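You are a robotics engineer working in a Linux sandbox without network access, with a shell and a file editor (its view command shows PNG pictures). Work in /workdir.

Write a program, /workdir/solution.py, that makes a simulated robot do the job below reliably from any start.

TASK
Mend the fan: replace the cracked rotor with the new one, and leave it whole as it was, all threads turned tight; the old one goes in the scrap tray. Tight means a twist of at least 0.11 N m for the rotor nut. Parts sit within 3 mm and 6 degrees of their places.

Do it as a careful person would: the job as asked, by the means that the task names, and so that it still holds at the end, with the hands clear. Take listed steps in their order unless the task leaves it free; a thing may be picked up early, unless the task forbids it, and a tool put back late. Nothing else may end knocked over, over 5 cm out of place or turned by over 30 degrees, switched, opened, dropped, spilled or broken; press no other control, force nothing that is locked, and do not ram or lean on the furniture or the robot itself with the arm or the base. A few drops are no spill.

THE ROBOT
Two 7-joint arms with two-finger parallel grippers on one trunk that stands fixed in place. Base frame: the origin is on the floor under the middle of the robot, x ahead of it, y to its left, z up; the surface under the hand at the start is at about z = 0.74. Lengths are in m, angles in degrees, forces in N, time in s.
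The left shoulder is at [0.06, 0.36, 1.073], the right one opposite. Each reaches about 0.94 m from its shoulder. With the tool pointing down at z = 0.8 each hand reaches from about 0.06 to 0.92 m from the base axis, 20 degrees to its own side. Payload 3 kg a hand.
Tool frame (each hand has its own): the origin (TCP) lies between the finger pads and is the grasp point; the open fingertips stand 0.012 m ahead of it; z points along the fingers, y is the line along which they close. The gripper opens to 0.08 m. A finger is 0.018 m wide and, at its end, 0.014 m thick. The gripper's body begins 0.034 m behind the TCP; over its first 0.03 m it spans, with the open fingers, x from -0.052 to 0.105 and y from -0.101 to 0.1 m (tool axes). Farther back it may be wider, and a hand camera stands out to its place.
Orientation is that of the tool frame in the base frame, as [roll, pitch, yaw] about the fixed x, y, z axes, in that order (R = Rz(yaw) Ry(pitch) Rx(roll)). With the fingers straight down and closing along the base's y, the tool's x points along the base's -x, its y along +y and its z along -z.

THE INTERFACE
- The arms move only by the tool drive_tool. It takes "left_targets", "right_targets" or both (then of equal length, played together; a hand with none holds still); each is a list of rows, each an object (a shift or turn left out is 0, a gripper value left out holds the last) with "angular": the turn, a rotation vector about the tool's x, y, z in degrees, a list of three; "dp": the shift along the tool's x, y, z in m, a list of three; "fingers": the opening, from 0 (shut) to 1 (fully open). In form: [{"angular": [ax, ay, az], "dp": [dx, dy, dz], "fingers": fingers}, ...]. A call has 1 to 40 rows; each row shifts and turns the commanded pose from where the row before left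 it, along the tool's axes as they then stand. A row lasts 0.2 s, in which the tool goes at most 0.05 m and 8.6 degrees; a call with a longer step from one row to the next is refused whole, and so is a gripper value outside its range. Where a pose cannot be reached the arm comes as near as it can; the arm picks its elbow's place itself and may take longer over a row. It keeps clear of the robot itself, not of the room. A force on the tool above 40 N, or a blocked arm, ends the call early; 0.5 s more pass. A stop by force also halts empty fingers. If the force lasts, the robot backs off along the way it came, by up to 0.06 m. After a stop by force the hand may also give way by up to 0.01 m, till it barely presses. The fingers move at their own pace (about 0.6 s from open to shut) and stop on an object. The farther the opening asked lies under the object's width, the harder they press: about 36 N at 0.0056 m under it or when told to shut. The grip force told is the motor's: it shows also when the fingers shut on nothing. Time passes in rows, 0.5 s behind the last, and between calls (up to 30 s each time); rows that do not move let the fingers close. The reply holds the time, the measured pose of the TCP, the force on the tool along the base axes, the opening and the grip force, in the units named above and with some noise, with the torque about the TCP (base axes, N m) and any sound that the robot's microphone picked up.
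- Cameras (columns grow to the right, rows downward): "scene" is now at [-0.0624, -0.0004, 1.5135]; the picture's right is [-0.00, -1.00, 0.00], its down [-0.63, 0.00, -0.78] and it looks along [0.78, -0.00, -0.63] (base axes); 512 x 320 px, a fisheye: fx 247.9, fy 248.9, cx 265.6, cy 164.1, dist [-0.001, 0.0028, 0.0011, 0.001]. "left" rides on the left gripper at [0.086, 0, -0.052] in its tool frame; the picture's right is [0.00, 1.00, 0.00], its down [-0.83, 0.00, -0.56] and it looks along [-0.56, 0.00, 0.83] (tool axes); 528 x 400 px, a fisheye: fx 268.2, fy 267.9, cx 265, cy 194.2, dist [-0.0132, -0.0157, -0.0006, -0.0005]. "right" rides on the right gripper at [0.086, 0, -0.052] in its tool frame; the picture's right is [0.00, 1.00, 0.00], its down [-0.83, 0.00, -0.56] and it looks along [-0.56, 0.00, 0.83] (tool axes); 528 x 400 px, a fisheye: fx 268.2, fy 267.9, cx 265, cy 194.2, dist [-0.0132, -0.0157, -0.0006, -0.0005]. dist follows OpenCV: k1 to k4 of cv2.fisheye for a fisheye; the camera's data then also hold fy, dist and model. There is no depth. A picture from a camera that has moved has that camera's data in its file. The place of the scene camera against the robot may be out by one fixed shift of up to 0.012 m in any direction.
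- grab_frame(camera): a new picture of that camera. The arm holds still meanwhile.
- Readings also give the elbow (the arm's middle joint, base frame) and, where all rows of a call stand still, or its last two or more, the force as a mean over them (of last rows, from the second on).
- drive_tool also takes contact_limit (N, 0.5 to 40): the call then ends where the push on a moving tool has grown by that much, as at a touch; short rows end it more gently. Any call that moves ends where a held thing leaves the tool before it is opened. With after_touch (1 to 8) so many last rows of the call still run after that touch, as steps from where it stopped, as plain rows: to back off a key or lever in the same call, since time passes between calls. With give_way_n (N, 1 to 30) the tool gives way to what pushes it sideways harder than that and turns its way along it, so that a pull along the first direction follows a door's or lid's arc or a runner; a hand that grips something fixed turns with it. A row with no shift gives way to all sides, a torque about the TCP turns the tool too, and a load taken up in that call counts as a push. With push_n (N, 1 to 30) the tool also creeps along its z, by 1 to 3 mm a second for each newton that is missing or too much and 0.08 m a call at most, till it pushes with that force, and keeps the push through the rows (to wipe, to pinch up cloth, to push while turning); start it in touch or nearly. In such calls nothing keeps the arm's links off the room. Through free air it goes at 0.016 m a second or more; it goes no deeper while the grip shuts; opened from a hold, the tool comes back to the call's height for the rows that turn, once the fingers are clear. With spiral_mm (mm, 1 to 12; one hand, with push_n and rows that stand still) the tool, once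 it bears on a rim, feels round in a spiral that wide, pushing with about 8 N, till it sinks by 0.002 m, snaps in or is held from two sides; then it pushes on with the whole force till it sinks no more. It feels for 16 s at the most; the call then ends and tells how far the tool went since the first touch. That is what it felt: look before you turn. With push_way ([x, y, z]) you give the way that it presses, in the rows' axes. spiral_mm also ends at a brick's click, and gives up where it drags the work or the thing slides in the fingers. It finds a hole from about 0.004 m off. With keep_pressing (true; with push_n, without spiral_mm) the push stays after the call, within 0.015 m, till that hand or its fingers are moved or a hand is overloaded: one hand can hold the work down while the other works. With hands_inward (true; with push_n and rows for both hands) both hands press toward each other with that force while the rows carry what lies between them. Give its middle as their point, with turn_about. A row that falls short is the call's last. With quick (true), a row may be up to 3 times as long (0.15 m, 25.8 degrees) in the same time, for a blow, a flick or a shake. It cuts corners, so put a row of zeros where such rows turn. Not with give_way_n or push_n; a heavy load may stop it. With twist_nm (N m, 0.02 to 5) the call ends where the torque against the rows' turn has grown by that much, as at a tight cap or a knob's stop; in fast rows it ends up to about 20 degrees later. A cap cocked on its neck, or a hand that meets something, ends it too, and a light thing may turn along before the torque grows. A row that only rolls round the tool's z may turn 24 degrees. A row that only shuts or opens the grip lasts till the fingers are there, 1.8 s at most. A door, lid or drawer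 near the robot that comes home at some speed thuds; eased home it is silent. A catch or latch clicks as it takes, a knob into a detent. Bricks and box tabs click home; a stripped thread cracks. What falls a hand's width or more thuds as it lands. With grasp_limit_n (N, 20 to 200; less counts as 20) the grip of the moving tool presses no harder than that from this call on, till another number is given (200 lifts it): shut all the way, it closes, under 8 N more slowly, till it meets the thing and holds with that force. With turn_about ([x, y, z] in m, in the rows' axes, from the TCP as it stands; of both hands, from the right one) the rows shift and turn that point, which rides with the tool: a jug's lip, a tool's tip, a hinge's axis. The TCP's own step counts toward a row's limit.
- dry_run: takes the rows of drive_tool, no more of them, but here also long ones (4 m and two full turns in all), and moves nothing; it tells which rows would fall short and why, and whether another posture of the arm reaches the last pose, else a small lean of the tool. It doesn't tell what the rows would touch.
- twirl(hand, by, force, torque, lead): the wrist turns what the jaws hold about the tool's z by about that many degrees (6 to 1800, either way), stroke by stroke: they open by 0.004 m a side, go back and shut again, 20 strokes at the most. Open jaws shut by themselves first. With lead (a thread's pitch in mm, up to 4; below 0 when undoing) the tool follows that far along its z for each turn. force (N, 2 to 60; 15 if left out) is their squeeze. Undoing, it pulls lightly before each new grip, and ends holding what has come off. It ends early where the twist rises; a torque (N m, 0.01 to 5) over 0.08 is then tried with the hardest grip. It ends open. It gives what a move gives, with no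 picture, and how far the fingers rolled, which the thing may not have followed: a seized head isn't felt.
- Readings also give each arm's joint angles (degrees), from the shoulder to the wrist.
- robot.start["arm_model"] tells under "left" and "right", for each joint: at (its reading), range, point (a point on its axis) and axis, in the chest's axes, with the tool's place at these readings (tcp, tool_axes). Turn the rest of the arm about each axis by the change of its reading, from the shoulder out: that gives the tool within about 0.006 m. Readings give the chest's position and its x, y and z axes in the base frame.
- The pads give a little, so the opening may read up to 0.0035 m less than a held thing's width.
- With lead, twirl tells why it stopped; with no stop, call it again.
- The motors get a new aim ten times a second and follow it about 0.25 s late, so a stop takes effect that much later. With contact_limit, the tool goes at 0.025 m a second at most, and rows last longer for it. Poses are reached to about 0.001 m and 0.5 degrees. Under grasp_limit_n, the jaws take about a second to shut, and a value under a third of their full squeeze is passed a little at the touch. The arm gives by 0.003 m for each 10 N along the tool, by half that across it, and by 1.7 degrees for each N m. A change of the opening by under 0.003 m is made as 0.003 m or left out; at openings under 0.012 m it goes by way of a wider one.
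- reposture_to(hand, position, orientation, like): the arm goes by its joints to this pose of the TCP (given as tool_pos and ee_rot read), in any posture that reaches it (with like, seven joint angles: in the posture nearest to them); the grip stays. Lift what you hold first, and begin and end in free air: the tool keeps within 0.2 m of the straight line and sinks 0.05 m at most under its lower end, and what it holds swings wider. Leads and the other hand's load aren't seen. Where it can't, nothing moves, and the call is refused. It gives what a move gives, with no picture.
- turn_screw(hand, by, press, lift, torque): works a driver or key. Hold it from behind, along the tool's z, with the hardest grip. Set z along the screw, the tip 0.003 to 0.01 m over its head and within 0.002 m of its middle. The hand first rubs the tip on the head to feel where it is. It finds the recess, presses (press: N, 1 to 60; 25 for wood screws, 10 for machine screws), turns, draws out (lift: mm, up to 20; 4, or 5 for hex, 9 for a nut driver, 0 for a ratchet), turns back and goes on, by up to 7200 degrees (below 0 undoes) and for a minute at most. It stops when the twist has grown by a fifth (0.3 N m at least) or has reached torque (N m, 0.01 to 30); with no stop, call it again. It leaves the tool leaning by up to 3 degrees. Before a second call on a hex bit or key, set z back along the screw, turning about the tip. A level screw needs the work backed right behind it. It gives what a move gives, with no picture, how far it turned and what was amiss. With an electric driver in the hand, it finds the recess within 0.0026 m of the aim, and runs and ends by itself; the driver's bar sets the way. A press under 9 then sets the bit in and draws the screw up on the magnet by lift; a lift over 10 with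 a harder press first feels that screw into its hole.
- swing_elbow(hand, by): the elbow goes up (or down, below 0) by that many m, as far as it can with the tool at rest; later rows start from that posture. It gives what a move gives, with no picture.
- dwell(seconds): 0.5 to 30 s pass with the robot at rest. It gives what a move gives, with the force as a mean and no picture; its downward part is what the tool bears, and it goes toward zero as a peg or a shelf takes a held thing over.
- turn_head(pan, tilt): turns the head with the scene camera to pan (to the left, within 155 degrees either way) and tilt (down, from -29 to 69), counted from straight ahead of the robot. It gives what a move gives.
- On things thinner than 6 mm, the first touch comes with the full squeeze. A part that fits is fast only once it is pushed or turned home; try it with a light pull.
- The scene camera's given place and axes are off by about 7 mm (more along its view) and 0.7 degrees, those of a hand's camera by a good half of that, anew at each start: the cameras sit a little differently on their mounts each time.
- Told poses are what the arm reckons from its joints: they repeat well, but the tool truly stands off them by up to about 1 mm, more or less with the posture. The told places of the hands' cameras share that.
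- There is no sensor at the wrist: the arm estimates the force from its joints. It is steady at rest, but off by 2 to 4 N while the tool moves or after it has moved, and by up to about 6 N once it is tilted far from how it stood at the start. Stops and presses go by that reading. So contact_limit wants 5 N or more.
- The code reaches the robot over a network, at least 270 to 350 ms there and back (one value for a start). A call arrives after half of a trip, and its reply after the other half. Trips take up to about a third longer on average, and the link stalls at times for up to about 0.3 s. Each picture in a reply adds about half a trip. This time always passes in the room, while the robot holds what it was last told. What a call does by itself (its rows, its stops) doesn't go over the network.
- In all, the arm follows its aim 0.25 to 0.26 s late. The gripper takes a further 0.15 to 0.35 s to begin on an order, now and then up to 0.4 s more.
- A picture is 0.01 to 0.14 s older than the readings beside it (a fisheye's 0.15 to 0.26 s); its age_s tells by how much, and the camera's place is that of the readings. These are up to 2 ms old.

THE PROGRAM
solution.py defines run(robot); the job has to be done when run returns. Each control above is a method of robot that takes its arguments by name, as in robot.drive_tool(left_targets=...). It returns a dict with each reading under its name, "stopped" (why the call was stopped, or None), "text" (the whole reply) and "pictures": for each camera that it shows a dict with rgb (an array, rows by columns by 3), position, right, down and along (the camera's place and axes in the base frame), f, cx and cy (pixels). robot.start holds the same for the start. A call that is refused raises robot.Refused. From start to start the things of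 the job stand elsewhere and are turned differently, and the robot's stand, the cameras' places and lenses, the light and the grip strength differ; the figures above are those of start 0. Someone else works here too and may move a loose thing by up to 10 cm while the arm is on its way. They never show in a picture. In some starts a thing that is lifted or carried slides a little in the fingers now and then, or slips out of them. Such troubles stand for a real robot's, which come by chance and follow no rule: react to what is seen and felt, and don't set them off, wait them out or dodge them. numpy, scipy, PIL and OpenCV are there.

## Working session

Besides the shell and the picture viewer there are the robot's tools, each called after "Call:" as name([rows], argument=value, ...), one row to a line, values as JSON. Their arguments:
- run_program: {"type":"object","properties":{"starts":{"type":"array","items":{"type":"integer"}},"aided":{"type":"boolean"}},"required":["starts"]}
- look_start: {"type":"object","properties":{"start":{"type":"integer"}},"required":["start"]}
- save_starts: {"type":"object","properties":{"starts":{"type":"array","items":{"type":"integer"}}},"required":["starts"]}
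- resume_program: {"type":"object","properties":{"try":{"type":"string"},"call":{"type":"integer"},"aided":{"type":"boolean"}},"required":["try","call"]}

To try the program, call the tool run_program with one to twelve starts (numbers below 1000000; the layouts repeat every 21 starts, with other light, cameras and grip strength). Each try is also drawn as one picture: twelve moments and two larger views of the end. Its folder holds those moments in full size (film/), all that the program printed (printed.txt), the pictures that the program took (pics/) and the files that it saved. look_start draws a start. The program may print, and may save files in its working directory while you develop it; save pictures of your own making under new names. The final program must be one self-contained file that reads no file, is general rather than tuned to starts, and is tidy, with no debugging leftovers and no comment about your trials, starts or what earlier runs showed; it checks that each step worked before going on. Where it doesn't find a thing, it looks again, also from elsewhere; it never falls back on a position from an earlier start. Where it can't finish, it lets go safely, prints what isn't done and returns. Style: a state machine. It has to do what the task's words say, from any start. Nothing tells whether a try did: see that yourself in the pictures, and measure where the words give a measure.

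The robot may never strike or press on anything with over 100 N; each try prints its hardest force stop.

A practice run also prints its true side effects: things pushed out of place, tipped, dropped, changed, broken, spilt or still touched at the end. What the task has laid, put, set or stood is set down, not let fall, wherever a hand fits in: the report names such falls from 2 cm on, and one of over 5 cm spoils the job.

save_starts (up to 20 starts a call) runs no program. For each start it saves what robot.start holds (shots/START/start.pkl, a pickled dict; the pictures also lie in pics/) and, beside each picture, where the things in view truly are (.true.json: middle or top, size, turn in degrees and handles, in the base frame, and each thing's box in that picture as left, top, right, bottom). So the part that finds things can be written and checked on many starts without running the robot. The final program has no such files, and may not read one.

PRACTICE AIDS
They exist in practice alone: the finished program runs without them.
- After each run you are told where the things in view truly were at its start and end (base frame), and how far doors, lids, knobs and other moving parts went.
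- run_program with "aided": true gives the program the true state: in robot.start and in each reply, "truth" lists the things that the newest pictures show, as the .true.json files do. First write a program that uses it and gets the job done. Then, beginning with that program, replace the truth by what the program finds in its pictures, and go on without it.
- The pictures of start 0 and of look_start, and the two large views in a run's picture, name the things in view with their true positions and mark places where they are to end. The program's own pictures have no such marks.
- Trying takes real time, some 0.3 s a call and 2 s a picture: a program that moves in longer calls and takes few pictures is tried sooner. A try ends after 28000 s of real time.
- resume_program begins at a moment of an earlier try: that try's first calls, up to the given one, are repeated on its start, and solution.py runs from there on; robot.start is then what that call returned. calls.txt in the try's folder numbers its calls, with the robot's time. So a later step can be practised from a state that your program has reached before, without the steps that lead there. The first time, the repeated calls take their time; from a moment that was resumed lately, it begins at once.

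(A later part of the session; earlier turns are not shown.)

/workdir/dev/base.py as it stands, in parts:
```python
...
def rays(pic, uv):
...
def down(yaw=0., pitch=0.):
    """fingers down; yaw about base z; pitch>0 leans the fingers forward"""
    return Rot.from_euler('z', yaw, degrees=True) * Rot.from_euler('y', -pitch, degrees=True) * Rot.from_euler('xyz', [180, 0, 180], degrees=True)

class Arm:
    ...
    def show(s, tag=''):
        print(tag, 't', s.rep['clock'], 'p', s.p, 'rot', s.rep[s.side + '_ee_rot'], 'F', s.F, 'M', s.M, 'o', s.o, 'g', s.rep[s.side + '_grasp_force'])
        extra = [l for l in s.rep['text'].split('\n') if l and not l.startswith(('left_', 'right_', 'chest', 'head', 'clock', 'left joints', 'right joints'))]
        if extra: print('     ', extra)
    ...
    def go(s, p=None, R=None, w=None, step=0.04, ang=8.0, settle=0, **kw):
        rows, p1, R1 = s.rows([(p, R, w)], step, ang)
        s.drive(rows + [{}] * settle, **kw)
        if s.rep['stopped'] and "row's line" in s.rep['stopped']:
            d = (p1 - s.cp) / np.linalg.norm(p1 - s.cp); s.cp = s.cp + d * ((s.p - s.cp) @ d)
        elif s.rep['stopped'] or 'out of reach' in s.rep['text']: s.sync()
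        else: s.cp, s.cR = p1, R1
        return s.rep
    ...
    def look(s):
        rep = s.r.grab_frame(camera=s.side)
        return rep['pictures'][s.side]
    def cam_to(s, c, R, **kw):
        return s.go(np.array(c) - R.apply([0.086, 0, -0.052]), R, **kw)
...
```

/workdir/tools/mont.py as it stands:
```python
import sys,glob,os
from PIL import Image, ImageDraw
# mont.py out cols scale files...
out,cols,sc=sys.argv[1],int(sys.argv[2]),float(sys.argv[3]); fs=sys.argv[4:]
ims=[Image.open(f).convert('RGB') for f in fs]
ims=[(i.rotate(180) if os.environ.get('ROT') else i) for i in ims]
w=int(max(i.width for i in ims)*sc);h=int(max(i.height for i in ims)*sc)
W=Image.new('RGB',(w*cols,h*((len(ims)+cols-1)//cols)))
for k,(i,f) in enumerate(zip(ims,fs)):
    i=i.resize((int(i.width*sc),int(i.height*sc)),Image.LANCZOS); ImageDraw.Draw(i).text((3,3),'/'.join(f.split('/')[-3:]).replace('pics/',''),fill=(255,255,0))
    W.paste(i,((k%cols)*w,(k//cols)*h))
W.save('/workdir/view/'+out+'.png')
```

```bash
cd /workdir; d=$(ls -d runs/* | tail -1); cat $d/printed.txt | cut -c1-260
```

```text
over t 6.4 p [0.7104 0.1433 0.9728] rot [-145.1, 0.1, 0.0] F [-1.5 -0.4  0.7] M [ 0.02 -0.13 -0.07] o 0.0 g 28.4
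[6.6, 57.0, 43.1, 68.0, -6.3, 45.4, -148.4]
touch t 11.7 p [0.71   0.1431 0.9423] rot [-145.1, 0.2, -0.2] F [-0.8 -0.9  2.9] M [0.09 0.05 0.16] o 0.0 g 27.3
      ["stopped in row 14 (right hand): the force on the tool changed by as much as was asked; the commanded pose now lies on the row's line, as far along as the tool got"]
press t 14.2 p [0.7099 0.1431 0.9422] rot [-145.0, 0.0, -0.2] F [-1.9 -1.   9. ] M [0.05 0.09 0.14] o 0.0 g 28.1
 t 16.8 p [0.5706 0.2021 1.0309] rot [179.9, 0.2, -179.8] F [-0.9 -0.1 -0.6] M [ 0.05 -0.21 -0.05] o 0.0324 g 0.1
      ['left hand out of reach, approached as far as the arm can: row 5 (row 5: the arm would meet the other arm; short by 0.019 m and 0.0 degrees)']
[6.1, 0.1, 11.1, 124.6, -0.2, 55.1, 17.5]
 t 21.6 p [0.571  0.202  0.8954] rot [179.9, 0.2, -179.8] F [-1.3  1.3  0.9] M [-0.23 -0.09  0.15] o 0.0324 g 0.0
grip t 23.2 p [0.5708 0.202  0.8955] rot [179.9, 0.3, -179.8] F [-1.3  1.5  0.9] M [-0.24 -0.09  0.16] o 0.0 g 25.3
   TRUTH [('uard clip', [0.611, 0.15, 0.89], -90.0, 0), ('uard clip', [0.76, 0.236, 0.89], -90.0, 0), (' desk fan', [0.7, 0.15, 0.816], -90.0, 0)]
pull 0.8965 t 25.3 p [0.5716 0.2019 0.8966] rot [179.9, 0.3, -179.8] F [-0.4  0.4  0.1] M [-0.11 -0.05  0.04] o 0.0 g 25.7
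      R [-2.0, -1.0, 9.4] [0.71, 0.1431, 0.9422]
pull 0.8975 t 26.8 p [0.5715 0.202  0.8977] rot [179.9, 0.3, -179.8] F [ 0.2 -0.4 -1.7] M [-0.08 -0.05  0.14] o 0.0 g 25.5
      R [-1.9, -0.9, 9.4] [0.71, 0.1431, 0.9422]
pull 0.8985 t 28.3 p [0.5714 0.2018 0.8988] rot [179.9, 0.3, -179.8] F [ 0.  -1.2 -2.7] M [-0.05 -0.1   0.12] o 0.0 g 26.1
      R [-1.9, -1.4, 9.2] [0.71, 0.1431, 0.9422]
pull 0.8995 t 29.8 p [0.5715 0.2017 0.8988] rot [179.9, 0.3, -179.8] F [ 0.  -1.2 -2.6] M [-0.06 -0.1   0.12] o 0.0 g 25.1
      R [-2.2, -1.1, 9.3] [0.71, 0.1431, 0.9422]
pull 0.9005 t 31.4 p [0.5711 0.2018 0.8998] rot [179.9, 0.3, -179.8] F [ 0.1 -0.1 -3. ] M [-0.16 -0.05  0.16] o 0.0 g 25.5
      R [-2.0, -1.0, 9.2] [0.71, 0.1431, 0.9422]
pull 0.9015 t 32.9 p [0.5712 0.202  0.9009] rot [179.9, 0.3, -179.8] F [ 0.9  0.5 -1.9] M [-0.16  0.03  0.1 ] o 0.0 g 25.7
      R [-2.0, -1.0, 9.2] [0.71, 0.1431, 0.9422]
pull 0.9025 t 34.4 p [0.5711 0.2017 0.902 ] rot [179.9, 0.3, -179.8] F [ 0.4  0.6 -1.7] M [-0.2   0.06  0.11] o 0.0 g 25.5
      R [-2.0, -1.0, 9.3] [0.71, 0.1431, 0.9422]
pull 0.9035 t 35.9 p [0.5719 0.2018 0.9033] rot [179.9, 0.3, -179.8] F [ 0.1  2.  -0.7] M [-0.34 -0.01  0.04] o 0.0 g 26.2
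      R [-2.0, -1.2, 9.3] [0.71, 0.1431, 0.9422]
   TRUTH [('uard clip', [0.611, 0.15, 0.89], -90.0, 0), ('uard clip', [0.76, 0.064, 0.89], -90.0, 0), ('uard clip', [0.76, 0.236, 0.89], -90.0, 0), (' desk fan', [0.7, 0.15, 0.816], -90.0, 0)]
 t 38.7 p [0.5709 0.2014 0.9635] rot [179.9, 0.3, -179.8] F [-1.2 -1.4 -2.1] M [ 0.09 -0.15 -0.05] o 0.0 g 25.0
   TRUTH [('uard clip', [0.611, 0.15, 0.89], -90.0, 0), ('uard clip', [0.76, 0.064, 0.89], -90.0, 0), ('uard clip', [0.76, 0.236, 0.89], -90.0, 0), (' desk fan', [0.7, 0.15, 0.816], -90.0, 0)]
set t 47.2 p [0.5813 0.329  0.7523] rot [-179.9, -0.2, -180.0] F [-0.6  0.4  0.1] M [ 0.   -0.07 -0.04] o 0.0 g 25.5
      ["stopped in row 16 (left hand): the force on the tool changed by as much as was asked; the commanded pose now lies on the row's line, as far along as the tool got"]
   TRUTH [('uard clip', [0.611, 0.15, 0.89], -90.0, 0), ('uard clip', [0.76, 0.236, 0.89], -90.0, 0)]
over t 61.8 p [0.7042 0.1471 0.9756] rot [144.8, 0.0, 119.6] F [-1.9 -1.1  0.3] M [ 0.26 -0.03  0.03] o 0.0 g 27.6
[65.1, 47.5, -33.3, 82.8, 34.8, 23.2, 80.6]
touch t 68.0 p [0.7045 0.147  0.9423] rot [144.9, 0.2, 119.8] F [-3.7 -1.5  1.5] M [ 0.16 -0.17  0.04] o 0.0 g 28.1
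      ["stopped in row 19 (right hand): the force on the tool changed by as much as was asked; the commanded pose now lies on the row's line, as far along as the tool got"]
press t 70.5 p [0.7044 0.147  0.9421] rot [144.7, 0.1, 119.8] F [-4.2 -2.2  7.2] M [ 0.16 -0.12  0.03] o 0.0 g 28.1
 t 74.5 p [0.7618 0.2368 0.9596] rot [180.0, 0.4, 59.6] F [-0.3  3.9  0.3] M [-0.33 -0.03 -0.15] o 0.032 g 0.0
[-4.9, 36.9, 19.2, 83.8, -12.5, 61.6, -103.8]
 t 77.7 p [0.7606 0.2349 0.8953] rot [-179.9, 0.1, 60.0] F [-0.7 -0.2 -0.8] M [-0.05 -0.19  0.03] o 0.032 g 0.1
grip t 79.2 p [0.7604 0.2351 0.8956] rot [-179.9, 0.1, 60.0] F [-2.4  1.1 -2.1] M [-0.02 -0.25  0.09] o 0.0151 g 35.8
   TRUTH [('uard clip', [0.611, 0.151, 0.89], -90.0, 0), ('uard clip', [0.76, 0.235, 0.89], -90.0, 0), (' desk fan', [0.7, 0.15, 0.816], -90.0, 0)]
pull 0.8965 t 81.3 p [0.7604 0.2351 0.8956] rot [-179.8, 0.1, 60.0] F [-4.1  1.3 -4. ] M [-0.02 -0.24  0.08] o 0.0151 g 35.9
      R [-3.8, -1.6, 7.1] [0.7045, 0.1469, 0.9421]
pull 0.8975 t 82.9 p [0.7604 0.2351 0.8956] rot [-179.8, 0.1, 60.0] F [-3.8  1.1 -6.2] M [-0.04 -0.25  0.08] o 0.0151 g 36.3
      R [-4.0, -1.9, 7.3] [0.7045, 0.1469, 0.9421]
pull 0.8985 t 84.3 p [0.7604 0.2351 0.8956] rot [-179.8, 0.1, 60.0] F [-3.8  0.9 -9. ] M [-0.05 -0.26  0.09] o 0.0151 g 36.6
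      R [-3.8, -1.5, 7.2] [0.7045, 0.1469, 0.9421]
pull 0.8995 t 85.9 p [0.7608 0.2348 0.8957] rot [-179.8, 0.1, 60.0] F [ -3.4  -0.4 -13.2] M [-0.04 -0.24  0.07] o 0.0151 g 35.9
      R [-4.0, -2.1, 7.7] [0.7047, 0.1467, 0.9422]
pull 0.9005 t 87.4 p [0.7609 0.2348 0.8958] rot [-179.9, 0.1, 60.0] F [ -3.6  -0.7 -13.7] M [-0.07 -0.25  0.06] o 0.0151 g 35.6
      R [-3.8, -2.0, 7.2] [0.7048, 0.1467, 0.9422]
pull 0.9015 t 89.0 p [0.7607 0.2345 0.8963] rot [-179.9, 0.1, 60.0] F [ -2.6  -1.6 -15.7] M [ 0.01 -0.29  0.07] o 0.0151 g 36.5
      R [-4.6, -3.1, 7.9] [0.7047, 0.1461, 0.9425]
pull 0.9025 t 90.7 p [0.761  0.2356 0.9032] rot [-180.0, 0.0, 60.0] F [ 0.3  0.6 -0.6] M [ 0.   -0.13 -0.06] o 0.0151 g 36.2
      ['heard: pop']
      R [-5.4, -2.2, 7.7] [0.7041, 0.1466, 0.9423]
pull 0.9035 t 92.2 p [0.7611 0.2353 0.9028] rot [-179.9, 0.1, 60.0] F [ 0.7  1.7 -1.8] M [-0.02 -0.11 -0.08] o 0.0151 g 36.0
      R [-5.4, -2.0, 7.6] [0.7041, 0.1466, 0.9423]
   TRUTH [('uard clip', [0.612, 0.153, 0.89], -91.0, 0), ('uard clip', [0.761, 0.236, 0.897], -91.0, 0), (' desk fan', [0.7, 0.151, 0.816], -91.0, 0)]
 t 95.2 p [0.7617 0.2362 0.9633] rot [-179.9, 0.3, 60.1] F [ 3.9  2.4 -3.1] M [0.12 0.2  0.04] o 0.0151 g 35.8
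   TRUTH [('uard clip', [0.612, 0.153, 0.89], -91.0, 0), ('uard clip', [0.759, 0.065, 0.89], -91.0, 0), ('uard clip', [0.762, 0.237, 0.957], -91.0, 0), (' desk fan', [0.7, 0.151, 0.816], -91.0, 0)]
set t 105.5 p [0.6411 0.3589 0.7562] rot [-180.0, -0.2, -179.8] F [-1.  -1.4 -1.1] M [ 0.08 -0.05  0.  ] o 0.0148 g 36.1
      ["stopped in row 14 (left hand): the force on the tool changed by as much as was asked; the commanded pose now lies on the row's line, as far along as the tool got"]
   TRUTH [('uard clip', [0.612, 0.153, 0.89], -91.0, 0), ('uard clip', [0.64, 0.359, 0.749], 29.0, 0)]
 t 120.4 p [0.7619 0.0647 1.0002] rot [179.9, 0.0, -72.1] F [-0.8 -0.3  0. ] M [-0.06 -0.13 -0.08] o 0.032 g 0.1
[44.7, 51.4, -39.0, 60.1, 30.3, 77.7, 118.6]
over t 122.2 p [0.6116 0.0288 0.9915] rot [145.1, -0.1, 119.5] F [-3.3 -0.5  1.1] M [ 0.06 -0.2  -0.18] o 0.0079 g 4.4
      ['right hand out of reach, approached as far as the arm can: row 4 (row 4: the arm would meet the other arm; short by 0.021 m and 0.0 degrees)', 'stops so far: 1, the hardest at 42 N', 'stopped in row 5 (right hand): the force on the tool passed its limi
[75.0, 22.7, -37.5, 119.9, 36.9, 9.1, 69.6]
touch t 126.6 p [0.6111 0.0295 0.9625] rot [144.6, 0.1, 119.7] F [-3.6 -0.8 -0.4] M [ 0.09 -0.14  0.04] o 0.0 g 0.0
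      ['stops so far: 1, the hardest at 42 N', "stopped in row 10 (right hand): the force on the tool changed by as much as was asked; the commanded pose now lies on the row's line, as far along as the tool got"]
press t 129.1 p [0.6116 0.0296 0.96  ] rot [144.6, 0.3, 119.7] F [-3.6 -1.9  1.4] M [ 0.31 -0.4   0.12] o 0.0 g 0.1
      ['stops so far: 1, the hardest at 42 N']
 t 131.2 p [0.7634 0.0659 0.959 ] rot [-180.0, 0.0, -72.1] F [-1.2 -0.7 -1.1] M [ 0.08 -0.11 -0.05] o 0.032 g 0.0
      ['stops so far: 1, the hardest at 42 N']
[45.0, 53.0, -37.9, 63.4, 30.8, 72.9, 117.9]
 t 132.7 p [0.7638 0.0662 0.9372] rot [-180.0, 0.0, -72.1] F [-1.7  0.3 -2. ] M [ 0.07 -0.28 -0.1 ] o 0.032 g 0.0
      ['left hand out of reach, approached as far as the arm can: row 3 (row 3: the arm would meet the other arm; short by 0.006 m and 0.0 degrees)', 'stops so far: 1, the hardest at 42 N']
grip t 134.2 p [0.7638 0.0664 0.937 ] rot [-180.0, 0.0, -72.0] F [-1.7  0.3 -1.9] M [ 0.07 -0.28 -0.09] o 0.0 g 28.2
      ['stops so far: 1, the hardest at 42 N']
   TRUTH [('uard clip', [0.612, 0.153, 0.89], -91.0, 0), ('uard clip', [0.759, 0.065, 0.89], -91.0, 0), ('uard clip', [0.64, 0.359, 0.749], 29.0, 0), (' desk fan', [0.7, 0.151, 0.816], -91.0, 0)]
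pull 0.9382 t 136.4 p [0.7636 0.0665 0.9381] rot [-180.0, 0.0, -72.0] F [-1.7  0.5 -1.8] M [ 0.03 -0.36 -0.04] o 0.0 g 27.7
      ['stops so far: 1, the hardest at 42 N']
      R [-1.4, -1.3, -0.2] [0.6119, 0.0297, 0.9588]
pull 0.9392 t 137.9 p [0.7636 0.0666 0.939 ] rot [-180.0, 0.0, -72.0] F [-1.4  1.4  0. ] M [-0.09 -0.26 -0.01] o 0.0 g 27.9
      ['stops so far: 1, the hardest at 42 N']
      R [-1.2, -1.1, -0.4] [0.6119, 0.0297, 0.9588]
pull 0.9402 t 139.3 p [0.7634 0.0667 0.9398] rot [-180.0, 0.0, -72.0] F [-1.2  1.2 -1.9] M [-0.03 -0.27 -0.04] o 0.0 g 28.8
      ['stops so far: 1, the hardest at 42 N']
      R [-1.1, -1.1, -0.3] [0.6119, 0.0297, 0.9588]
pull 0.9412 t 140.9 p [0.7636 0.0668 0.941 ] rot [-180.0, 0.0, -72.0] F [-0.2  0.3 -2.1] M [ 0.06 -0.16 -0.09] o 0.0 g 27.5
      ['stops so far: 1, the hardest at 42 N']
      R [-1.3, -1.1, -0.3] [0.6119, 0.0297, 0.9588]
pull 0.9422 t 142.4 p [0.7637 0.0667 0.9418] rot [-180.0, 0.0, -72.0] F [-1.5  0.6 -1.2] M [-0.04 -0.28 -0.13] o 0.0 g 27.8
      ['stops so far: 1, the hardest at 42 N']
      R [-1.2, -1.0, -0.3] [0.6119, 0.0297, 0.9588]
pull 0.9432 t 143.9 p [0.7634 0.0665 0.9427] rot [-180.0, 0.0, -72.0] F [ 0.2  0.5 -0.7] M [-0.04 -0.08 -0.21] o 0.0 g 27.6
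      ['stops so far: 1, the hardest at 42 N']
      R [-1.2, -1.1, -0.5] [0.6119, 0.0297, 0.9588]
pull 0.9442 t 145.4 p [0.7637 0.0668 0.9439] rot [-180.0, 0.0, -72.0] F [-0.4  0.5 -0.5] M [-0.01 -0.09 -0.13] o 0.0 g 27.7
      ['stops so far: 1, the hardest at 42 N']
      R [-1.3, -1.4, -0.1] [0.6119, 0.0297, 0.9588]
pull 0.9452 t 146.9 p [0.7636 0.0663 0.9454] rot [-180.0, 0.0, -72.0] F [-0.1  1.9 -1.7] M [-0.18  0.08 -0.11] o 0.0 g 28.1
      ['stops so far: 1, the hardest at 42 N']
      R [-1.1, -1.0, -0.3] [0.6119, 0.0297, 0.9588]
   TRUTH [('uard clip', [0.612, 0.153, 0.89], -91.0, 0), ('uard clip', [0.759, 0.065, 0.89], -91.0, 0), ('uard clip', [0.64, 0.359, 0.749], 29.0, 0), (' desk fan', [0.7, 0.151, 0.816], -91.0, 0)]
 t 149.8 p [0.7642 0.0667 1.0046] rot [-179.8, 0.0, -72.1] F [ 3.3  1.7 -4.2] M [-0.1  -0.25 -0.21] o 0.0 g 27.8
      ['stops so far: 1, the hardest at 42 N']
   TRUTH [('uard clip', [0.612, 0.153, 0.89], -91.0, 0), ('uard clip', [0.759, 0.065, 0.89], -91.0, 0), ('uard clip', [0.64, 0.359, 0.749], 29.0, 0), (' desk fan', [0.7, 0.151, 0.816], -91.0, 0)]
set t 166.3 p [0.6995 0.3804 0.7527] rot [-179.9, 0.0, 179.9] F [-1.5  0.2  0.3] M [-0.03 -0.24  0.03] o 0.0 g 28.0
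      ['stops so far: 1, the hardest at 42 N', "stopped in row 16 (left hand): the force on the tool changed by as much as was asked; the commanded pose now lies on the row's line, as far along as the tool got"]
   TRUTH [('uard clip', [0.612, 0.153, 0.89], -91.0, 0), ('uard clip', [0.64, 0.359, 0.749], 29.0, 0)]
```

```bash
cd /workdir; cat > dev/kin.py <<'E'
import math
import numpy as np
from scipy.spatial.transform import Rotation as Rot

UP = np.array([0.0, 0.0, 1.0])
SHOULDER = {'left': np.array([0.06, 0.36, 1.073]), 'right': np.array([0.06, -0.36, 1.073])}
FINGERS_DOWN = np.diag([-1.0, 1.0, -1.0])

def unit(v):
    return v / np.maximum(np.linalg.norm(v, axis=-1, keepdims=True), 1e-9)
def polar(r, a, z=0.0):
    return np.array([r * math.cos(math.radians(a)), r * math.sin(math.radians(a)), z])
def bearing(v):
    return math.degrees(math.atan2(v[1], v[0]))
def wrap(a, period=360.0):
    return (a + period / 2) % period - period / 2
def turn(axis, degrees):
    return Rot.from_euler(axis, degrees, degrees=True).as_matrix()
def attitude(yaw=0.0, lean=0.0, roll=0.0):
    return Rot.from_euler('ZYZ', [yaw, -lean, roll], degrees=True).as_matrix() @ FINGERS_DOWN

def posture(side, p, R):
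    S = SHOULDER[side]; z = R[:, 2]
    flange = p - 0.207 * z
    back = unit(S - flange)
    for _ in range(3):
        offset = unit(back - (back @ z) * z)
        W = flange + 0.088 * offset
        span = np.linalg.norm(S - W); line = (S - W) / span
        rise = math.acos(min(1.0, (span ** 2 + 0.3928 ** 2 - 0.3266 ** 2) / (2 * span * 0.3928))) + math.radians(12.1)
        back = line * math.cos(rise) + unit(UP - line[2] * line) * math.sin(rise)
    roll = math.degrees(math.atan2(offset @ R[:, 1], offset @ R[:, 0])) * (1 if side == 'left' else -1)
    bend = math.degrees(math.acos(np.clip(-back @ z, -1, 1)))
    return W, back, span, bend, wrap(roll + 45) - 45

HAND = np.array([(0, y, z, 0.027) for y in np.linspace(-0.08, 0.08, 7) for z in (-0.056, -0.08)]
    + [(0, y, -0.025, 0.018) for y in (-0.022, 0.022)]
    + [(0.09, 0, -0.062, 0.028), (0.06, 0, -0.09, 0.025), (-0.03, 0, -0.06, 0.026)]
    + [(0, 0, z, 0.055) for z in (-0.17, -0.21, -0.25)] + [(0, 0, -0.135, 0.065)])

def balls(side, p, R):
    W, back, *_ = posture(side, p, R)
    hand = np.column_stack([p + HAND[:, :3] @ R.T, HAND[:, 3]])
    across = unit(np.cross(back, R[:, 2]))
    arm = [(*(W + back * d + across * a), 0.055) for d in (0, 0.07, 0.14, 0.21, 0.28) for a in (-0.07, 0, 0.07)]
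    return np.vstack([hand, arm])

def gap(a, b):
    return (np.linalg.norm(a[:, None, :3] - b[None, :, :3], axis=2) - a[:, None, 3] - b[None, :, 3]).min()
E
cat > tools/plan1.py <<'E'
import sys,time; sys.path.insert(0,'/workdir/dev')
from kin import *
def fan_gap(B, C):
    r=np.hypot(B[:,0]-C[0],B[:,1]-C[1]); out=1
    for rad,top in ((0.02,0.924),(0.085,0.912),(0.11,0.9)):
        out=min(out,(np.hypot(np.maximum(r-rad,0),np.maximum(B[:,2]-top,0))-B[:,3]).min())
    return out
for C in [(0.71,0.1),(0.76,0.1),(0.71,0.15),(0.76,0.2),(0.71,0.25),(0.76,0.25)]:
    C=np.array([*C,0]); t0=time.time()
    nat=bearing(C-SHOULDER['right']); H=[]
    for spot in [polar(0,0,0.924)]+[polar(0.055,a,0.909) for a in range(-200,-50,20)]:
        for az in nat+np.arange(-45,61,15):
            for lean in (20,30,40,50,60):
                for roll in range(-180,180,30):
                    R=attitude(az,lean,roll)
                    p=C+spot-R[:,2]*0.012+UP*(abs(R[2,0])*0.009+abs(R[2,1])*0.014)
                    W,b,span,bend,j7=posture('right',p,R)
                    if span>0.708 or bend<15 or not -195<j7<105: continue
                    B=balls('right',p,R)
                    if fan_gap(B,C)<0.006: continue
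                    H.append((spot,az,lean,roll,span,bend,j7,B))
    print(C,len(H),time.time()-t0)
    for th in (180,60,-60):
        best=None
        for d in (0,-10,10,-18,18):
            for lean in (0,-6,6,-12,12,-18,18):
                R=attitude(th+180+d,lean); p=C+polar(0.099,th,0.8955)
                W,b,span,bend,j7=posture('left',p,R)
                if span>0.71 or not -212<j7<115: continue
                B=balls('left',p,R)
                for h in H:
                    g=gap(B,h[-1]); lever=h[0]@polar(1,th)
                    sc=min(g,0.03)*1000+min(lever,0)*200-abs(d)*0.3-abs(lean)*0.5-max(0,h[4]-0.68)*100+g*10
                    if best is None or sc>best[0]: best=(sc,d,lean,round(span,3),round(j7),'gap',round(g,3),h[0].round(3),np.round(h[1:7],3))
        print('  ',th,best[1:])
E
python3 tools/plan1.py
```

```text
[0.71 0.1  0.  ] 1734 0.7702932357788086
   180 (0, 0, np.float64(0.522), 25, 'gap', np.float64(0.034), array([ 0.01 , -0.054,  0.909]), array([  95.287,   40.   ,   60.   ,    0.644,   52.806, -159.221]))
   60 (0, 0, np.float64(0.634), -106, 'gap', np.float64(0.035), array([-0.052,  0.019,  0.909]), array([35.287, 50.   ,  0.   ,  0.549, 16.702, 14.395]))
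   -60 (10, 0, np.float64(0.693), -204, 'gap', np.float64(-0.005), array([-0.042, -0.035,  0.909]), array([ 35.287,  50.   , -30.   ,   0.523,  19.378,  27.804]))
[0.76 0.1  0.  ] 1754 0.7895221710205078
   180 (0, 0, np.float64(0.568), 23, 'gap', np.float64(0.033), array([ 0.01 , -0.054,  0.909]), array([  93.311,   40.   ,   60.   ,    0.683,   57.285, -153.473]))
   60 (0, 6, np.float64(0.689), -111, 'gap', np.float64(0.034), array([0.   , 0.   , 0.924]), array([  78.311,   40.   ,   30.   ,    0.669,   41.547, -108.345]))
   -60 (10, -12, np.float64(0.7), -209, 'gap', np.float64(-0.041), array([ 0.01 , -0.054,  0.909]), array([  93.311,   50.   , -150.   ,    0.679,   58.575,   47.785]))
[0.71 0.15 0.  ] 1774 0.8135974407196045
   180 (0, 0, np.float64(0.503), 21, 'gap', np.float64(0.036), array([ 0.01 , -0.054,  0.909]), array([  98.118,   40.   ,   60.   ,    0.669,   55.268, -155.696]))
   60 (0, 6, np.float64(0.631), -115, 'gap', np.float64(0.038), array([0.   , 0.   , 0.924]), array([ 98.118,  40.   , -30.   ,   0.684,  55.511, -59.523]))
   -60 (18, 6, np.float64(0.693), -198, 'gap', np.float64(0.003), array([-0.052, -0.019,  0.909]), array([  38.118,   50.   , -180.   ,    0.556,   15.968, -175.263]))
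[0.76 0.2  0.  ] 1133 0.7393920421600342
   180 (-10, 6, np.float64(0.513), 6, 'gap', np.float64(0.03), array([-0.01 , -0.054,  0.909]), array([  83.66 ,   40.   ,   60.   ,    0.69 ,   45.723, -137.987]))
   60 (0, 6, np.float64(0.675), -118, 'gap', np.float64(0.035), array([-0.052,  0.019,  0.909]), array([ 8.66 , 50.   ,  0.   ,  0.673, 28.859, 78.811]))
   -60 (-18, -18, np.float64(0.673), 106, 'gap', np.float64(-0.015), array([-0.027, -0.048,  0.909]), array([  8.66 ,  50.   , 150.   ,   0.647,  23.009, -72.898]))
[0.71 0.25 0.  ] 1245 0.758338451385498
   180 (0, 0, np.float64(0.475), 11, 'gap', np.float64(0.029), array([ 0.01 , -0.054,  0.909]), array([  88.182,   40.   ,   60.   ,    0.697,   47.537, -137.116]))
   60 (0, 0, np.float64(0.613), -118, 'gap', np.float64(0.032), array([-0.052,  0.019,  0.909]), array([13.182, 50.   ,  0.   ,  0.673, 28.93 , 79.177]))
   -60 (-18, -18, np.float64(0.614), 100, 'gap', np.float64(-0.014), array([-0.042, -0.035,  0.909]), array([13.182, 40.   ,  0.   ,  0.651, 26.589, 65.327]))
[0.76 0.25 0.  ] 516 0.5771517753601074
   180 (-18, 12, np.float64(0.482), -11, 'gap', np.float64(0.03), array([-0.027, -0.048,  0.909]), array([  86.07 ,   40.   ,   60.   ,    0.707,   48.471, -132.703]))
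   60 (0, 6, np.float64(0.673), -122, 'gap', np.float64(0.039), array([-0.052,  0.019,  0.909]), array([26.07 , 50.   , 30.   ,  0.69 , 16.787, 18.028]))
   -60 (-18, -18, np.float64(0.662), 102, 'gap', np.float64(-0.008), array([-0.042, -0.035,  0.909]), array([11.07 , 50.   ,  0.   ,  0.674, 25.956, 74.494]))
```

```bash
cd /workdir; cat > dev/e6.py <<'E'
def run(robot):
    L = Arm(robot, 'left'); Rt = Arm(robot, 'right')
    L.go([0.60, 0.12, 1.02], down(0), w=0.016, settle=2); L.show(); print(L.q)
    Rt.go([0.55, -0.25, 1.1], down(90))
    Rt.cam_to([0.56, -0.22, 1.10], down(90, 56), settle=2); Rt.show(); Rt.look()
    L.go(None, down(90), settle=2); Rt.look(); L.show()
    L.go(None, down(0)); L.go(None, down(-90), settle=2); Rt.look(); L.show()
    L.go(None, down(-179), settle=2); Rt.look(); L.show()
E
cat dev/base.py dev/e6.py > solution.py
```

```text
(no output)
```

Call:
run_program(starts=[0])

```text
start 0: the program ran to its end; ended at 26 s after 11 calls; force stops 0; side effects: none; picture: runs/008_start0/film.png
truly, at the start (base frame, m): new rotor middle [0.751, -0.03, 0.754], turned 89.0 degrees; front fan guard middle [0.699, 0.15, 0.901], turned -90.0 degrees; rotor nut middle [0.71, 0.15, 0.891], turned -90.0 degrees; guard clip middle [0.611, 0.15, 0.89], turned -90.0 degrees; guard clip middle [0.76, 0.064, 0.89], turned -90.0 degrees; guard clip middle [0.76, 0.236, 0.89], turned -90.0 degrees; cracked rotor middle [0.71, 0.143, 0.866], turned -90.0 degrees; scrap tray top [0.805, -0.25, 0.744], turned -90.0 degrees; scrap tray middle [0.805, -0.25, 0.752], turned -90.0 degrees; little desk fan middle [0.699, 0.15, 0.816], turned -90.0 degrees
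truly, at the end (base frame, m): new rotor middle [0.751, -0.03, 0.754], turned 89.0 degrees; front fan guard middle [0.699, 0.15, 0.901], turned -90.0 degrees; rotor nut middle [0.71, 0.15, 0.891], turned -90.0 degrees; guard clip middle [0.611, 0.15, 0.89], turned -90.0 degrees; guard clip middle [0.76, 0.064, 0.89], turned -90.0 degrees; guard clip middle [0.76, 0.236, 0.89], turned -90.0 degrees; cracked rotor middle [0.71, 0.143, 0.866], turned -90.0 degrees; scrap tray top [0.805, -0.25, 0.744], turned -90.0 degrees; little desk fan middle [0.699, 0.15, 0.816], turned -90.0 degrees
 t 2.5 p [0.6    0.12   1.0205] rot [180.0, 0.0, -179.9] F [-0.1 -0.3 -2.2] M [ 0.1   0.03 -0.02] o 0.0166 g 0.1
[10.0, 10.4, 14.6, 113.2, -3.1, 56.7, 26.2]
 t 8.6 p [ 0.5598 -0.1289  1.1423] rot [179.9, 55.8, -90.1] F [-1.9 -0.6  1.4] M [-0.01  0.   -0.27] o 0.0799 g 0.0
 t 12.9 p [0.5999 0.1202 1.0202] rot [-180.0, 0.1, -90.0] F [-2.4 -1.8 -1.1] M [ 0.18 -0.3  -0.02] o 0.0166 g 0.2
 t 20.6 p [0.5998 0.12   1.02  ] rot [-179.9, -0.2, 90.2] F [-2.1 -0.5 -0.2] M [ 0.03 -0.18 -0.03] o 0.0166 g 0.1
 t 25.1 p [0.5998 0.1201 1.0205] rot [180.0, 0.0, 1.1] F [-1.3  0.5 -1.7] M [-0.1  -0.26 -0.16] o 0.0166 g 0.0
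```

```bash
cd /workdir; d=$(ls -d runs/* | tail -1); cd $d/pics; ROT=1 python3 /workdir/tools/mont.py a 2 1.4 $(ls *right.png | tail -4)
```

```text
(no output)
```

View /workdir/view/a.png

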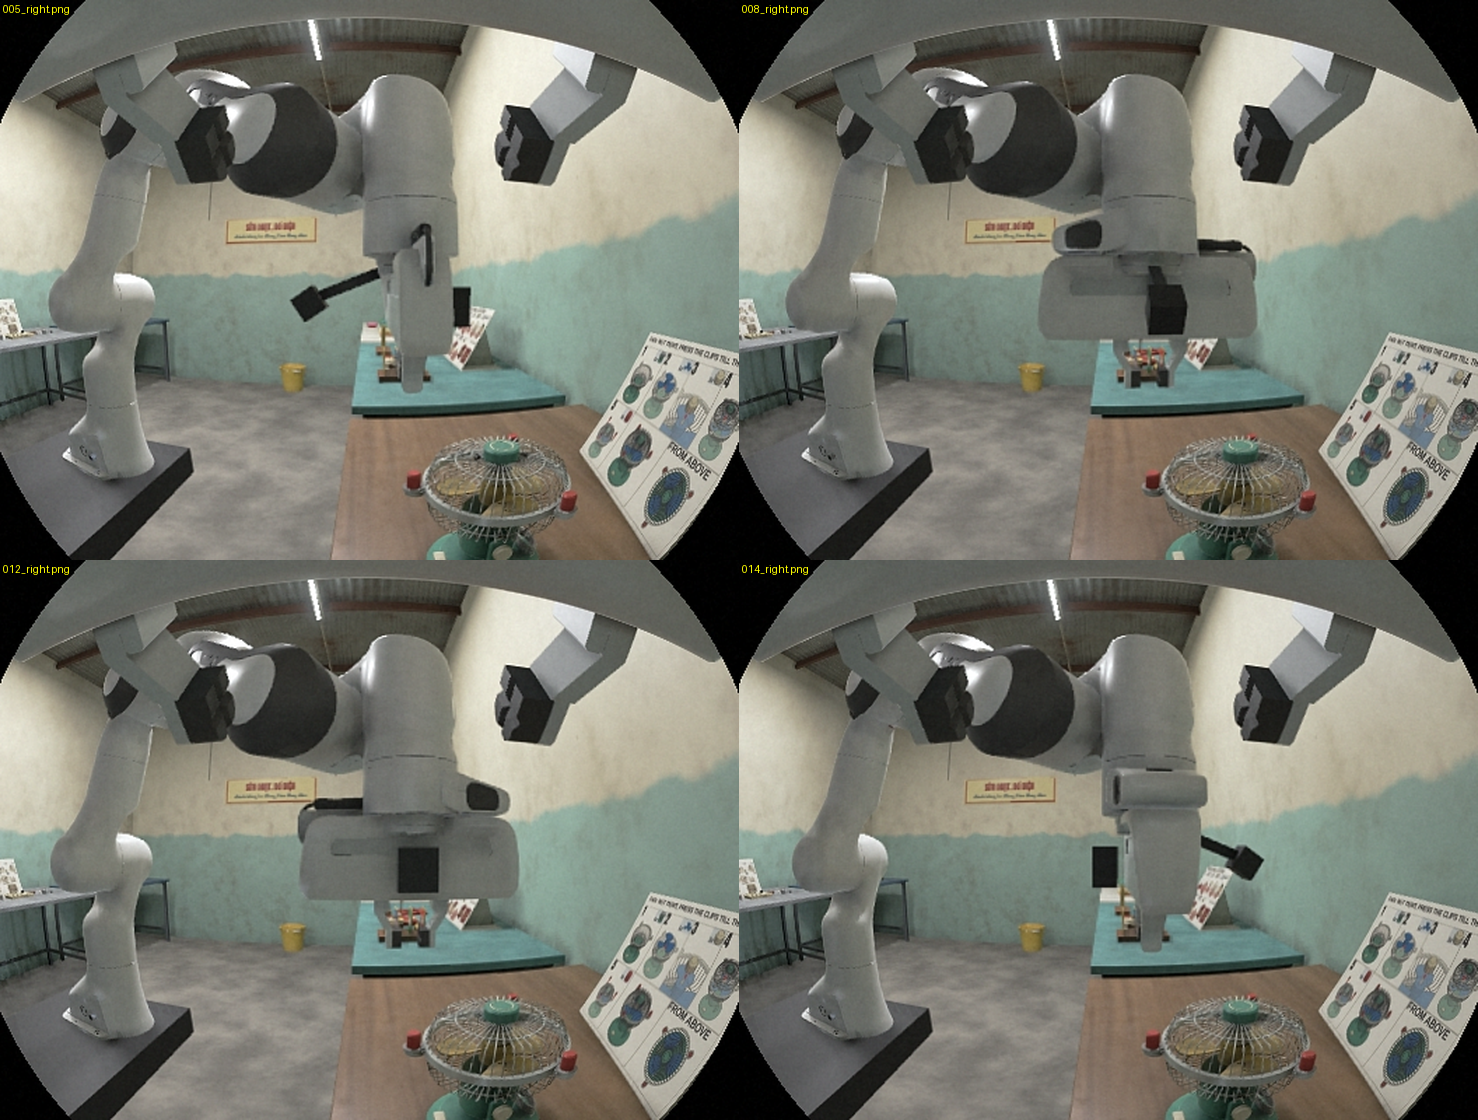

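```bash
cd /workdir; cat > tools/meas.py <<'E'
import sys,json; sys.path.insert(0,'/workdir/dev')
from base import *
def load(f):
    d=json.load(open(f[:-4]+'.json')); d={k:(np.array(v) if isinstance(v,list) else v) for k,v in d.items()}
    d['rgb']=cv2.imread(f)[:,:,::-1].copy(); return d
E
python3 - <<'E'
import sys; sys.path.insert(0,'/workdir/tools')
from meas import *
np.set_printoptions(precision=3,suppress=True)
def m(f,pts,ox,oy,y=0.12):
    p=load('/workdir/runs/008_start0/pics/'+f)
    for n,(u,v) in pts.items():
        d=rays(p,[(527-(u-ox)/1.4,399-(v-oy)/1.4)])[0]; P=p['position']+d*(y-p['position'][1])/d[1]
        print(n,P-[0.6,0.12,1.02])
m('005_right.png',dict(camlow=(305,321),camout=(290,301),camtop=(312,284),stick=(378,272),boxlo=(470,326),boxhi=(470,287),tip=(412,392),l6top=(408,75),l7l=(365,250),l7r=(457,250),j6bot=(330,212)),0,0)
m('008_right.png',dict(bl=(1040,338),br=(1257,335),tl=(1045,260),bump=(1053,238),bumptop=(1085,218),cable=(1250,245),fing=(1113,345),fingtip=(1125,386)),739,0)
E
```

```text
camlow [-0.098 -0.     0.05 ]
camout [-0.112 -0.     0.068]
camtop [-0.091 -0.     0.084]
stick [-0.031 -0.     0.094]
boxlo [ 0.055 -0.     0.044]
boxhi [ 0.055 -0.     0.08 ]
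tip [ 0.001 -0.    -0.018]
l6top [ 0.002 -0.     0.299]
l7l [-0.043 -0.     0.114]
l7r [ 0.043 -0.     0.115]
j6bot [-0.075 -0.     0.15 ]
bl [-0.102  0.     0.034]
br [0.105 0.    0.034]
tl [-0.097  0.     0.106]
bump [-0.089  0.     0.126]
bumptop [-0.06   0.     0.144]
cable [0.098 0.    0.121]
fing [-0.035  0.     0.028]
fingtip [-0.023  0.    -0.012]
```

```bash
cd /workdir; python3 - <<'E'
s=open('dev/kin.py').read()
i=s.index('HAND = ')
s=s[:i]+'''HAND = np.array([(0, y, z, 0.027) for y in np.linspace(-0.08, 0.08, 7) for z in (-0.056, -0.085)]
    + [(0, y, -0.025, 0.018) for y in (-0.022, 0.022)]
    + [(x, y, -0.122, 0.025) for x in (-0.015, 0.015) for y in (-0.07, 0.07)]
    + [(0.093, 0, -0.063, 0.021), (0.06, 0, -0.08, 0.015), (-0.032, 0, -0.062, 0.028)]
    + [(0, 0, z, 0.048) for z in (-0.13, -0.17, -0.21, -0.25)])

def balls(side, p, R):
    W, back, *_ = posture(side, p, R)
    hand = np.column_stack([p + HAND[:, :3] @ R.T, HAND[:, 3]])
    inward = unit(np.cross(back, R[:, 2])) * (1 if side == 'left' else -1)
    arm = [(*(W + back * d), 0.056) for d in np.arange(0, 0.3, 0.05)]
    arm += [(*(W + back * d + inward * 0.075), 0.056) for d in np.arange(0, 0.16, 0.05)]
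    return np.vstack([hand, arm])

def gap(a, b):
    return (np.linalg.norm(a[:, None, :3] - b[None, :, :3], axis=2) - a[:, None, 3] - b[None, :, 3]).min()
'''
open('dev/kin.py','w').write(s)
s=open('tools/plan1.py').read()
s=s.replace('(20,30,40,50,60)','(30,40,50,60,70,80)').replace('polar(0.055,a,0.909)','polar(0.06,a,0.909)').replace('np.arange(-45,61,15)','np.arange(-60,61,15)')
s=s.replace('for d in (0,-10,10,-18,18):','for d in np.array([0,-10,10,-18,18])+flip:').replace('for th in (180,60,-60):','for th,flip in ((180,0),(60,0),(60,180),(-60,0),(-60,180)):').replace('abs(d)*0.3','abs(d-flip)*0.3')
s=s.replace("B=balls('left',p,R)","B=balls('left',p,R)\n                if fan_gap(B[16:],C)<0.002: continue").replace("print('  ',th,best[1:])","print('  ',th,*best[1:]) if best else print(th,flip,None)")
s="import numpy as np; np.set_printoptions(suppress=True)\n"+s
open('tools/plan1.py','w').write(s)
E
python3 -c "
import sys; sys.path.insert(0,'dev')
from kin import *
print(balls('left',np.array([.6,.36,.9]),attitude())[-4])"
python3 tools/plan1.py
```

```text
[0.512 0.285 1.107 0.056]
[0.71 0.1  0.  ] 1367 0.9882791042327881
   180 0 0 0.522 25 gap 0.035 [ 0.01  -0.059  0.909] [  95.287   50.      60.       0.64    56.024 -168.597]
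   60 0 0 0.634 -106 gap 0.049 [-0.056  0.021  0.909] [20.287 60.    30.     0.58  20.071 89.198]
   60 180 0 0.634 74 gap 0.046 [-0.056  0.021  0.909] [-9.713 60.    30.     0.598 45.936 87.437]
   -60 -18 -18 0.657 114 gap 0.017 [-0.056 -0.021  0.909] [ 5.287 50.     0.     0.558 24.165 99.087]
   -60 180 0 0.693 -34 gap 0.001 [-0.046 -0.039  0.909] [ 35.287  50.    -30.      0.518  19.93   27.332]
[0.76 0.1  0.  ] 1414 0.99967360496521
   180 0 0 0.568 23 gap 0.034 [ 0.01  -0.059  0.909] [  93.311   50.      60.       0.678   58.856 -162.468]
   60 0 0 0.682 -107 gap 0.049 [-0.056  0.021  0.909] [18.311 60.    30.     0.607 18.608 74.107]
   60 180 0 0.682 73 gap 0.046 [-0.056  0.021  0.909] [ 3.311 60.    30.     0.613 31.208 80.018]
   -60 18 -12 0.698 -200 gap -0.009 [-0.046 -0.039  0.909] [ 18.311  60.    150.      0.594  16.391 -34.1  ]
-60 180 None
[0.71 0.15 0.  ] 1393 1.0359714031219482
   180 0 0 0.503 21 gap 0.038 [ 0.01  -0.059  0.909] [  98.118   50.      60.       0.663   57.479 -164.916]
   60 0 0 0.623 -110 gap 0.05 [-0.056  0.021  0.909] [23.118 60.    30.     0.603 18.954 77.256]
   60 180 0 0.623 70 gap 0.048 [-0.056  0.021  0.909] [-6.882 60.    30.     0.626 45.927 83.067]
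   -60 10 6 0.692 -205 gap 0.023 [-0.056  0.021  0.909] [ -21.882   60.    -180.       0.659   61.18   -66.349]
   -60 180 0 0.672 -37 gap 0.018 [-0.056  0.021  0.909] [ -21.882   60.    -180.       0.659   61.18   -66.349]
[0.76 0.2  0.  ] 1104 0.9744675159454346
   180 -10 0 0.535 5 gap 0.034 [-0.01  -0.059  0.909] [  98.66    60.      30.       0.704   63.496 -132.66 ]
   60 0 0 0.666 -114 gap 0.051 [-0.056  0.021  0.909] [23.66  60.    30.     0.65  17.686 40.446]
   60 180 0 0.666 66 gap 0.045 [-0.056  0.021  0.909] [ 8.66  60.    30.     0.666 30.489 66.277]
   -60 18 0 0.701 -204 gap 0.025 [-0.056 -0.021  0.909] [23.66  60.     0.     0.631 17.169 82.183]
   -60 198 0 0.701 -24 gap 0.025 [-0.056 -0.021  0.909] [23.66  60.     0.     0.631 17.169 82.183]
[0.71 0.25 0.  ] 1191 0.9865343570709229
   180 0 0 0.475 11 gap 0.033 [-0.01  -0.059  0.909] [ 103.182   60.      30.       0.697   62.462 -134.802]
   60 0 0 0.613 -118 gap 0.053 [-0.056  0.021  0.909] [13.182 60.    30.     0.665 30.65  66.561]
   60 180 0 0.613 62 gap 0.043 [-0.056  0.021  0.909] [13.182 60.    30.     0.665 30.65  66.561]
   -60 18 0 0.639 -206 gap 0.031 [-0.056 -0.021  0.909] [ 13.182  60.      0.      0.639  28.927 102.88 ]
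   -60 190 0 0.639 -34 gap 0.031 [-0.056 -0.021  0.909] [ 13.182  60.      0.      0.639  28.927 102.88 ]
[0.76 0.25 0.  ] 663 0.7284204959869385
   180 -10 6 0.502 0 gap 0.03 [-0.01  -0.059  0.909] [  86.07    50.      60.       0.704   46.89  -144.343]
   60 0 0 0.663 -118 gap 0.051 [-0.056  0.021  0.909] [26.07  60.    30.     0.679 17.595 16.095]
   60 180 0 0.663 62 gap 0.038 [-0.056  0.021  0.909] [26.07  60.    30.     0.679 17.595 16.095]
   -60 18 0 0.687 -207 gap 0.031 [-0.046 -0.039  0.909] [ 26.07   60.    -30.      0.648  16.913  85.918]
   -60 190 0 0.687 -35 gap 0.031 [-0.056 -0.021  0.909] [11.07  60.     0.     0.669 28.429 93.696]
```

```bash
cd /workdir; cat > tools/plan2.py <<'E'
import sys,time; sys.path.insert(0,'/workdir/dev')
from kin import *
np.set_printoptions(suppress=True,precision=3)
def fan_gap(B, C):
    r=np.hypot(B[:,0]-C[0],B[:,1]-C[1]); out=1
    for rad,top in ((0.019,0.924),(0.06,0.911),(0.082,0.906),(0.11,0.9)):
        out=min(out,(np.hypot(np.maximum(r-rad,0),np.maximum(B[:,2]-top,0))-B[:,3]).min())
    return out
body=[i for i in range(len(HAND)) if i not in(14,15)]
for C in [(0.71,0.1),(0.76,0.1),(0.76,0.15)]:
    C=np.array([*C,0]); t0=time.time()
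    nat=bearing(C-SHOULDER['right']); H=[]
    for spot in [polar(0.07,a,0.907) for a in range(-220,-90,15)]:
        for az in nat+np.arange(-70,41,10):
            for lean in (30,40,50,60,70,80):
                for roll in range(-180,180,15):
                    R=attitude(az,lean,roll)
                    p=C+spot-R[:,2]*0.012+UP*(abs(R[2,0])*0.009+abs(R[2,1])*0.014)
                    W,b,span,bend,j7=posture('right',p,R)
                    if span>0.708 or bend<12 or not -195<j7<105: continue
                    B=balls('right',p,R)
                    if fan_gap(B[body],C)<0.006: continue
                    H.append((spot,az,lean,roll,span,bend,j7,B))
    print(C,len(H),time.time()-t0)
    th=-60
    for d in (-18,0,18,162,180,198):
        for lean in (0,-6,6,-10,10,-18,18):
                R=attitude(th+180+d,lean); p=C+polar(0.099,th,0.8955)
                W,b,span,bend,j7=posture('left',p,R)
                if span>0.712 or not -212<j7<115: continue
                B=balls('left',p,R)
                fg=fan_gap(B[body],C)
                if fg<0.002: continue
                h=max(H,key=lambda h:gap(B,h[-1])); a,b=B,h[-1]
                D=np.linalg.norm(a[:, None, :3] - b[None, :, :3], axis=2) - a[:, None, 3] - b[None, :, 3]
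                print('  ',d,lean,round(span,3),round(j7),'fg',round(fg,3),'gap',D.min().round(3),[int(i) for i in np.unravel_index(D.argmin(),D.shape)],round(bearing(h[0])),np.array(h[1:7]))
E
python3 tools/plan2.py
```

```text
[0.71 0.1  0.  ] 7757 2.957277536392212
   -18 -18 0.657 114 fg 0.006 gap 0.063 [27, 0] 155 [-24.713  80.     30.      0.636  75.092  99.198]
   18 0 0.693 -196 fg 0.019 gap 0.053 [32, 30] 140 [ -34.713   80.    -180.       0.684   84.68   -57.744]
   18 -6 0.672 -197 fg 0.015 gap 0.058 [36, 30] 140 [ -34.713   80.    -180.       0.684   84.68   -57.744]
   18 -10 0.659 -198 fg 0.012 gap 0.051 [36, 30] 140 [ -34.713   80.    -165.       0.684   84.705  -72.895]
   18 -18 0.635 -202 fg 0.006 gap 0.041 [36, 30] 140 [ -34.713   80.    -165.       0.684   84.705  -72.895]
   162 0 0.693 -52 fg 0.015 gap 0.053 [32, 30] 140 [ -34.713   80.    -180.       0.684   84.68   -57.744]
   162 -6 0.707 -49 fg 0.022 gap 0.042 [32, 29] -175 [ -24.713   80.     -45.       0.607   74.093 -182.022]
   162 6 0.68 -55 fg 0.006 gap 0.06 [32, 30] 140 [ -34.713   80.    -165.       0.684   84.705  -72.895]
   180 0 0.693 -34 fg 0.013 gap 0.053 [32, 30] 140 [ -34.713   80.    -180.       0.684   84.68   -57.744]
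   180 -6 0.712 -32 fg 0.023 gap 0.044 [36, 29] 170 [ -14.713   80.    -180.       0.595   66.921  -44.254]
   180 6 0.675 -36 fg 0.003 gap 0.059 [32, 30] 140 [ -34.713   80.    -165.       0.684   84.705  -72.895]
   198 0 0.693 -16 fg 0.015 gap 0.053 [32, 30] 140 [ -34.713   80.    -180.       0.684   84.68   -57.744]
   198 6 0.672 -17 fg 0.006 gap 0.058 [36, 30] 140 [ -34.713   80.    -180.       0.684   84.68   -57.744]
[0.76 0.1  0.  ] 7890 3.08180570602417
   18 -10 0.704 -199 fg 0.012 gap 0.036 [32, 29] 155 [ -36.689   80.    -165.       0.699   84.267  -76.898]
   18 -18 0.681 -203 fg 0.006 gap 0.041 [31, 29] 155 [-36.689  80.     15.      0.699  84.267 103.102]
[0.76 0.15 0.  ] 7714 2.9666144847869873
   -18 -18 0.686 111 fg 0.006 gap 0.068 [31, 28] 155 [-23.924  80.     15.      0.695  73.818 103.132]
   18 -6 0.698 -202 fg 0.015 gap 0.06 [32, 29] 155 [ -23.924   80.    -165.       0.695   73.818  -76.868]
   18 -10 0.685 -203 fg 0.012 gap 0.059 [36, 29] 155 [-23.924  80.     15.      0.695  73.818 103.132]
   18 -18 0.662 -208 fg 0.006 gap 0.053 [36, 29] 155 [-23.924  80.     15.      0.695  73.818 103.132]
   162 6 0.707 -60 fg 0.006 gap 0.056 [32, 29] 155 [ -23.924   80.    -165.       0.695   73.818  -76.868]
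   180 6 0.702 -41 fg 0.003 gap 0.059 [32, 29] 155 [-23.924  80.     15.      0.695  73.818 103.132]
   198 6 0.698 -22 fg 0.006 gap 0.057 [32, 29] 155 [-23.924  80.    120.      0.695  73.825  -2.044]
```

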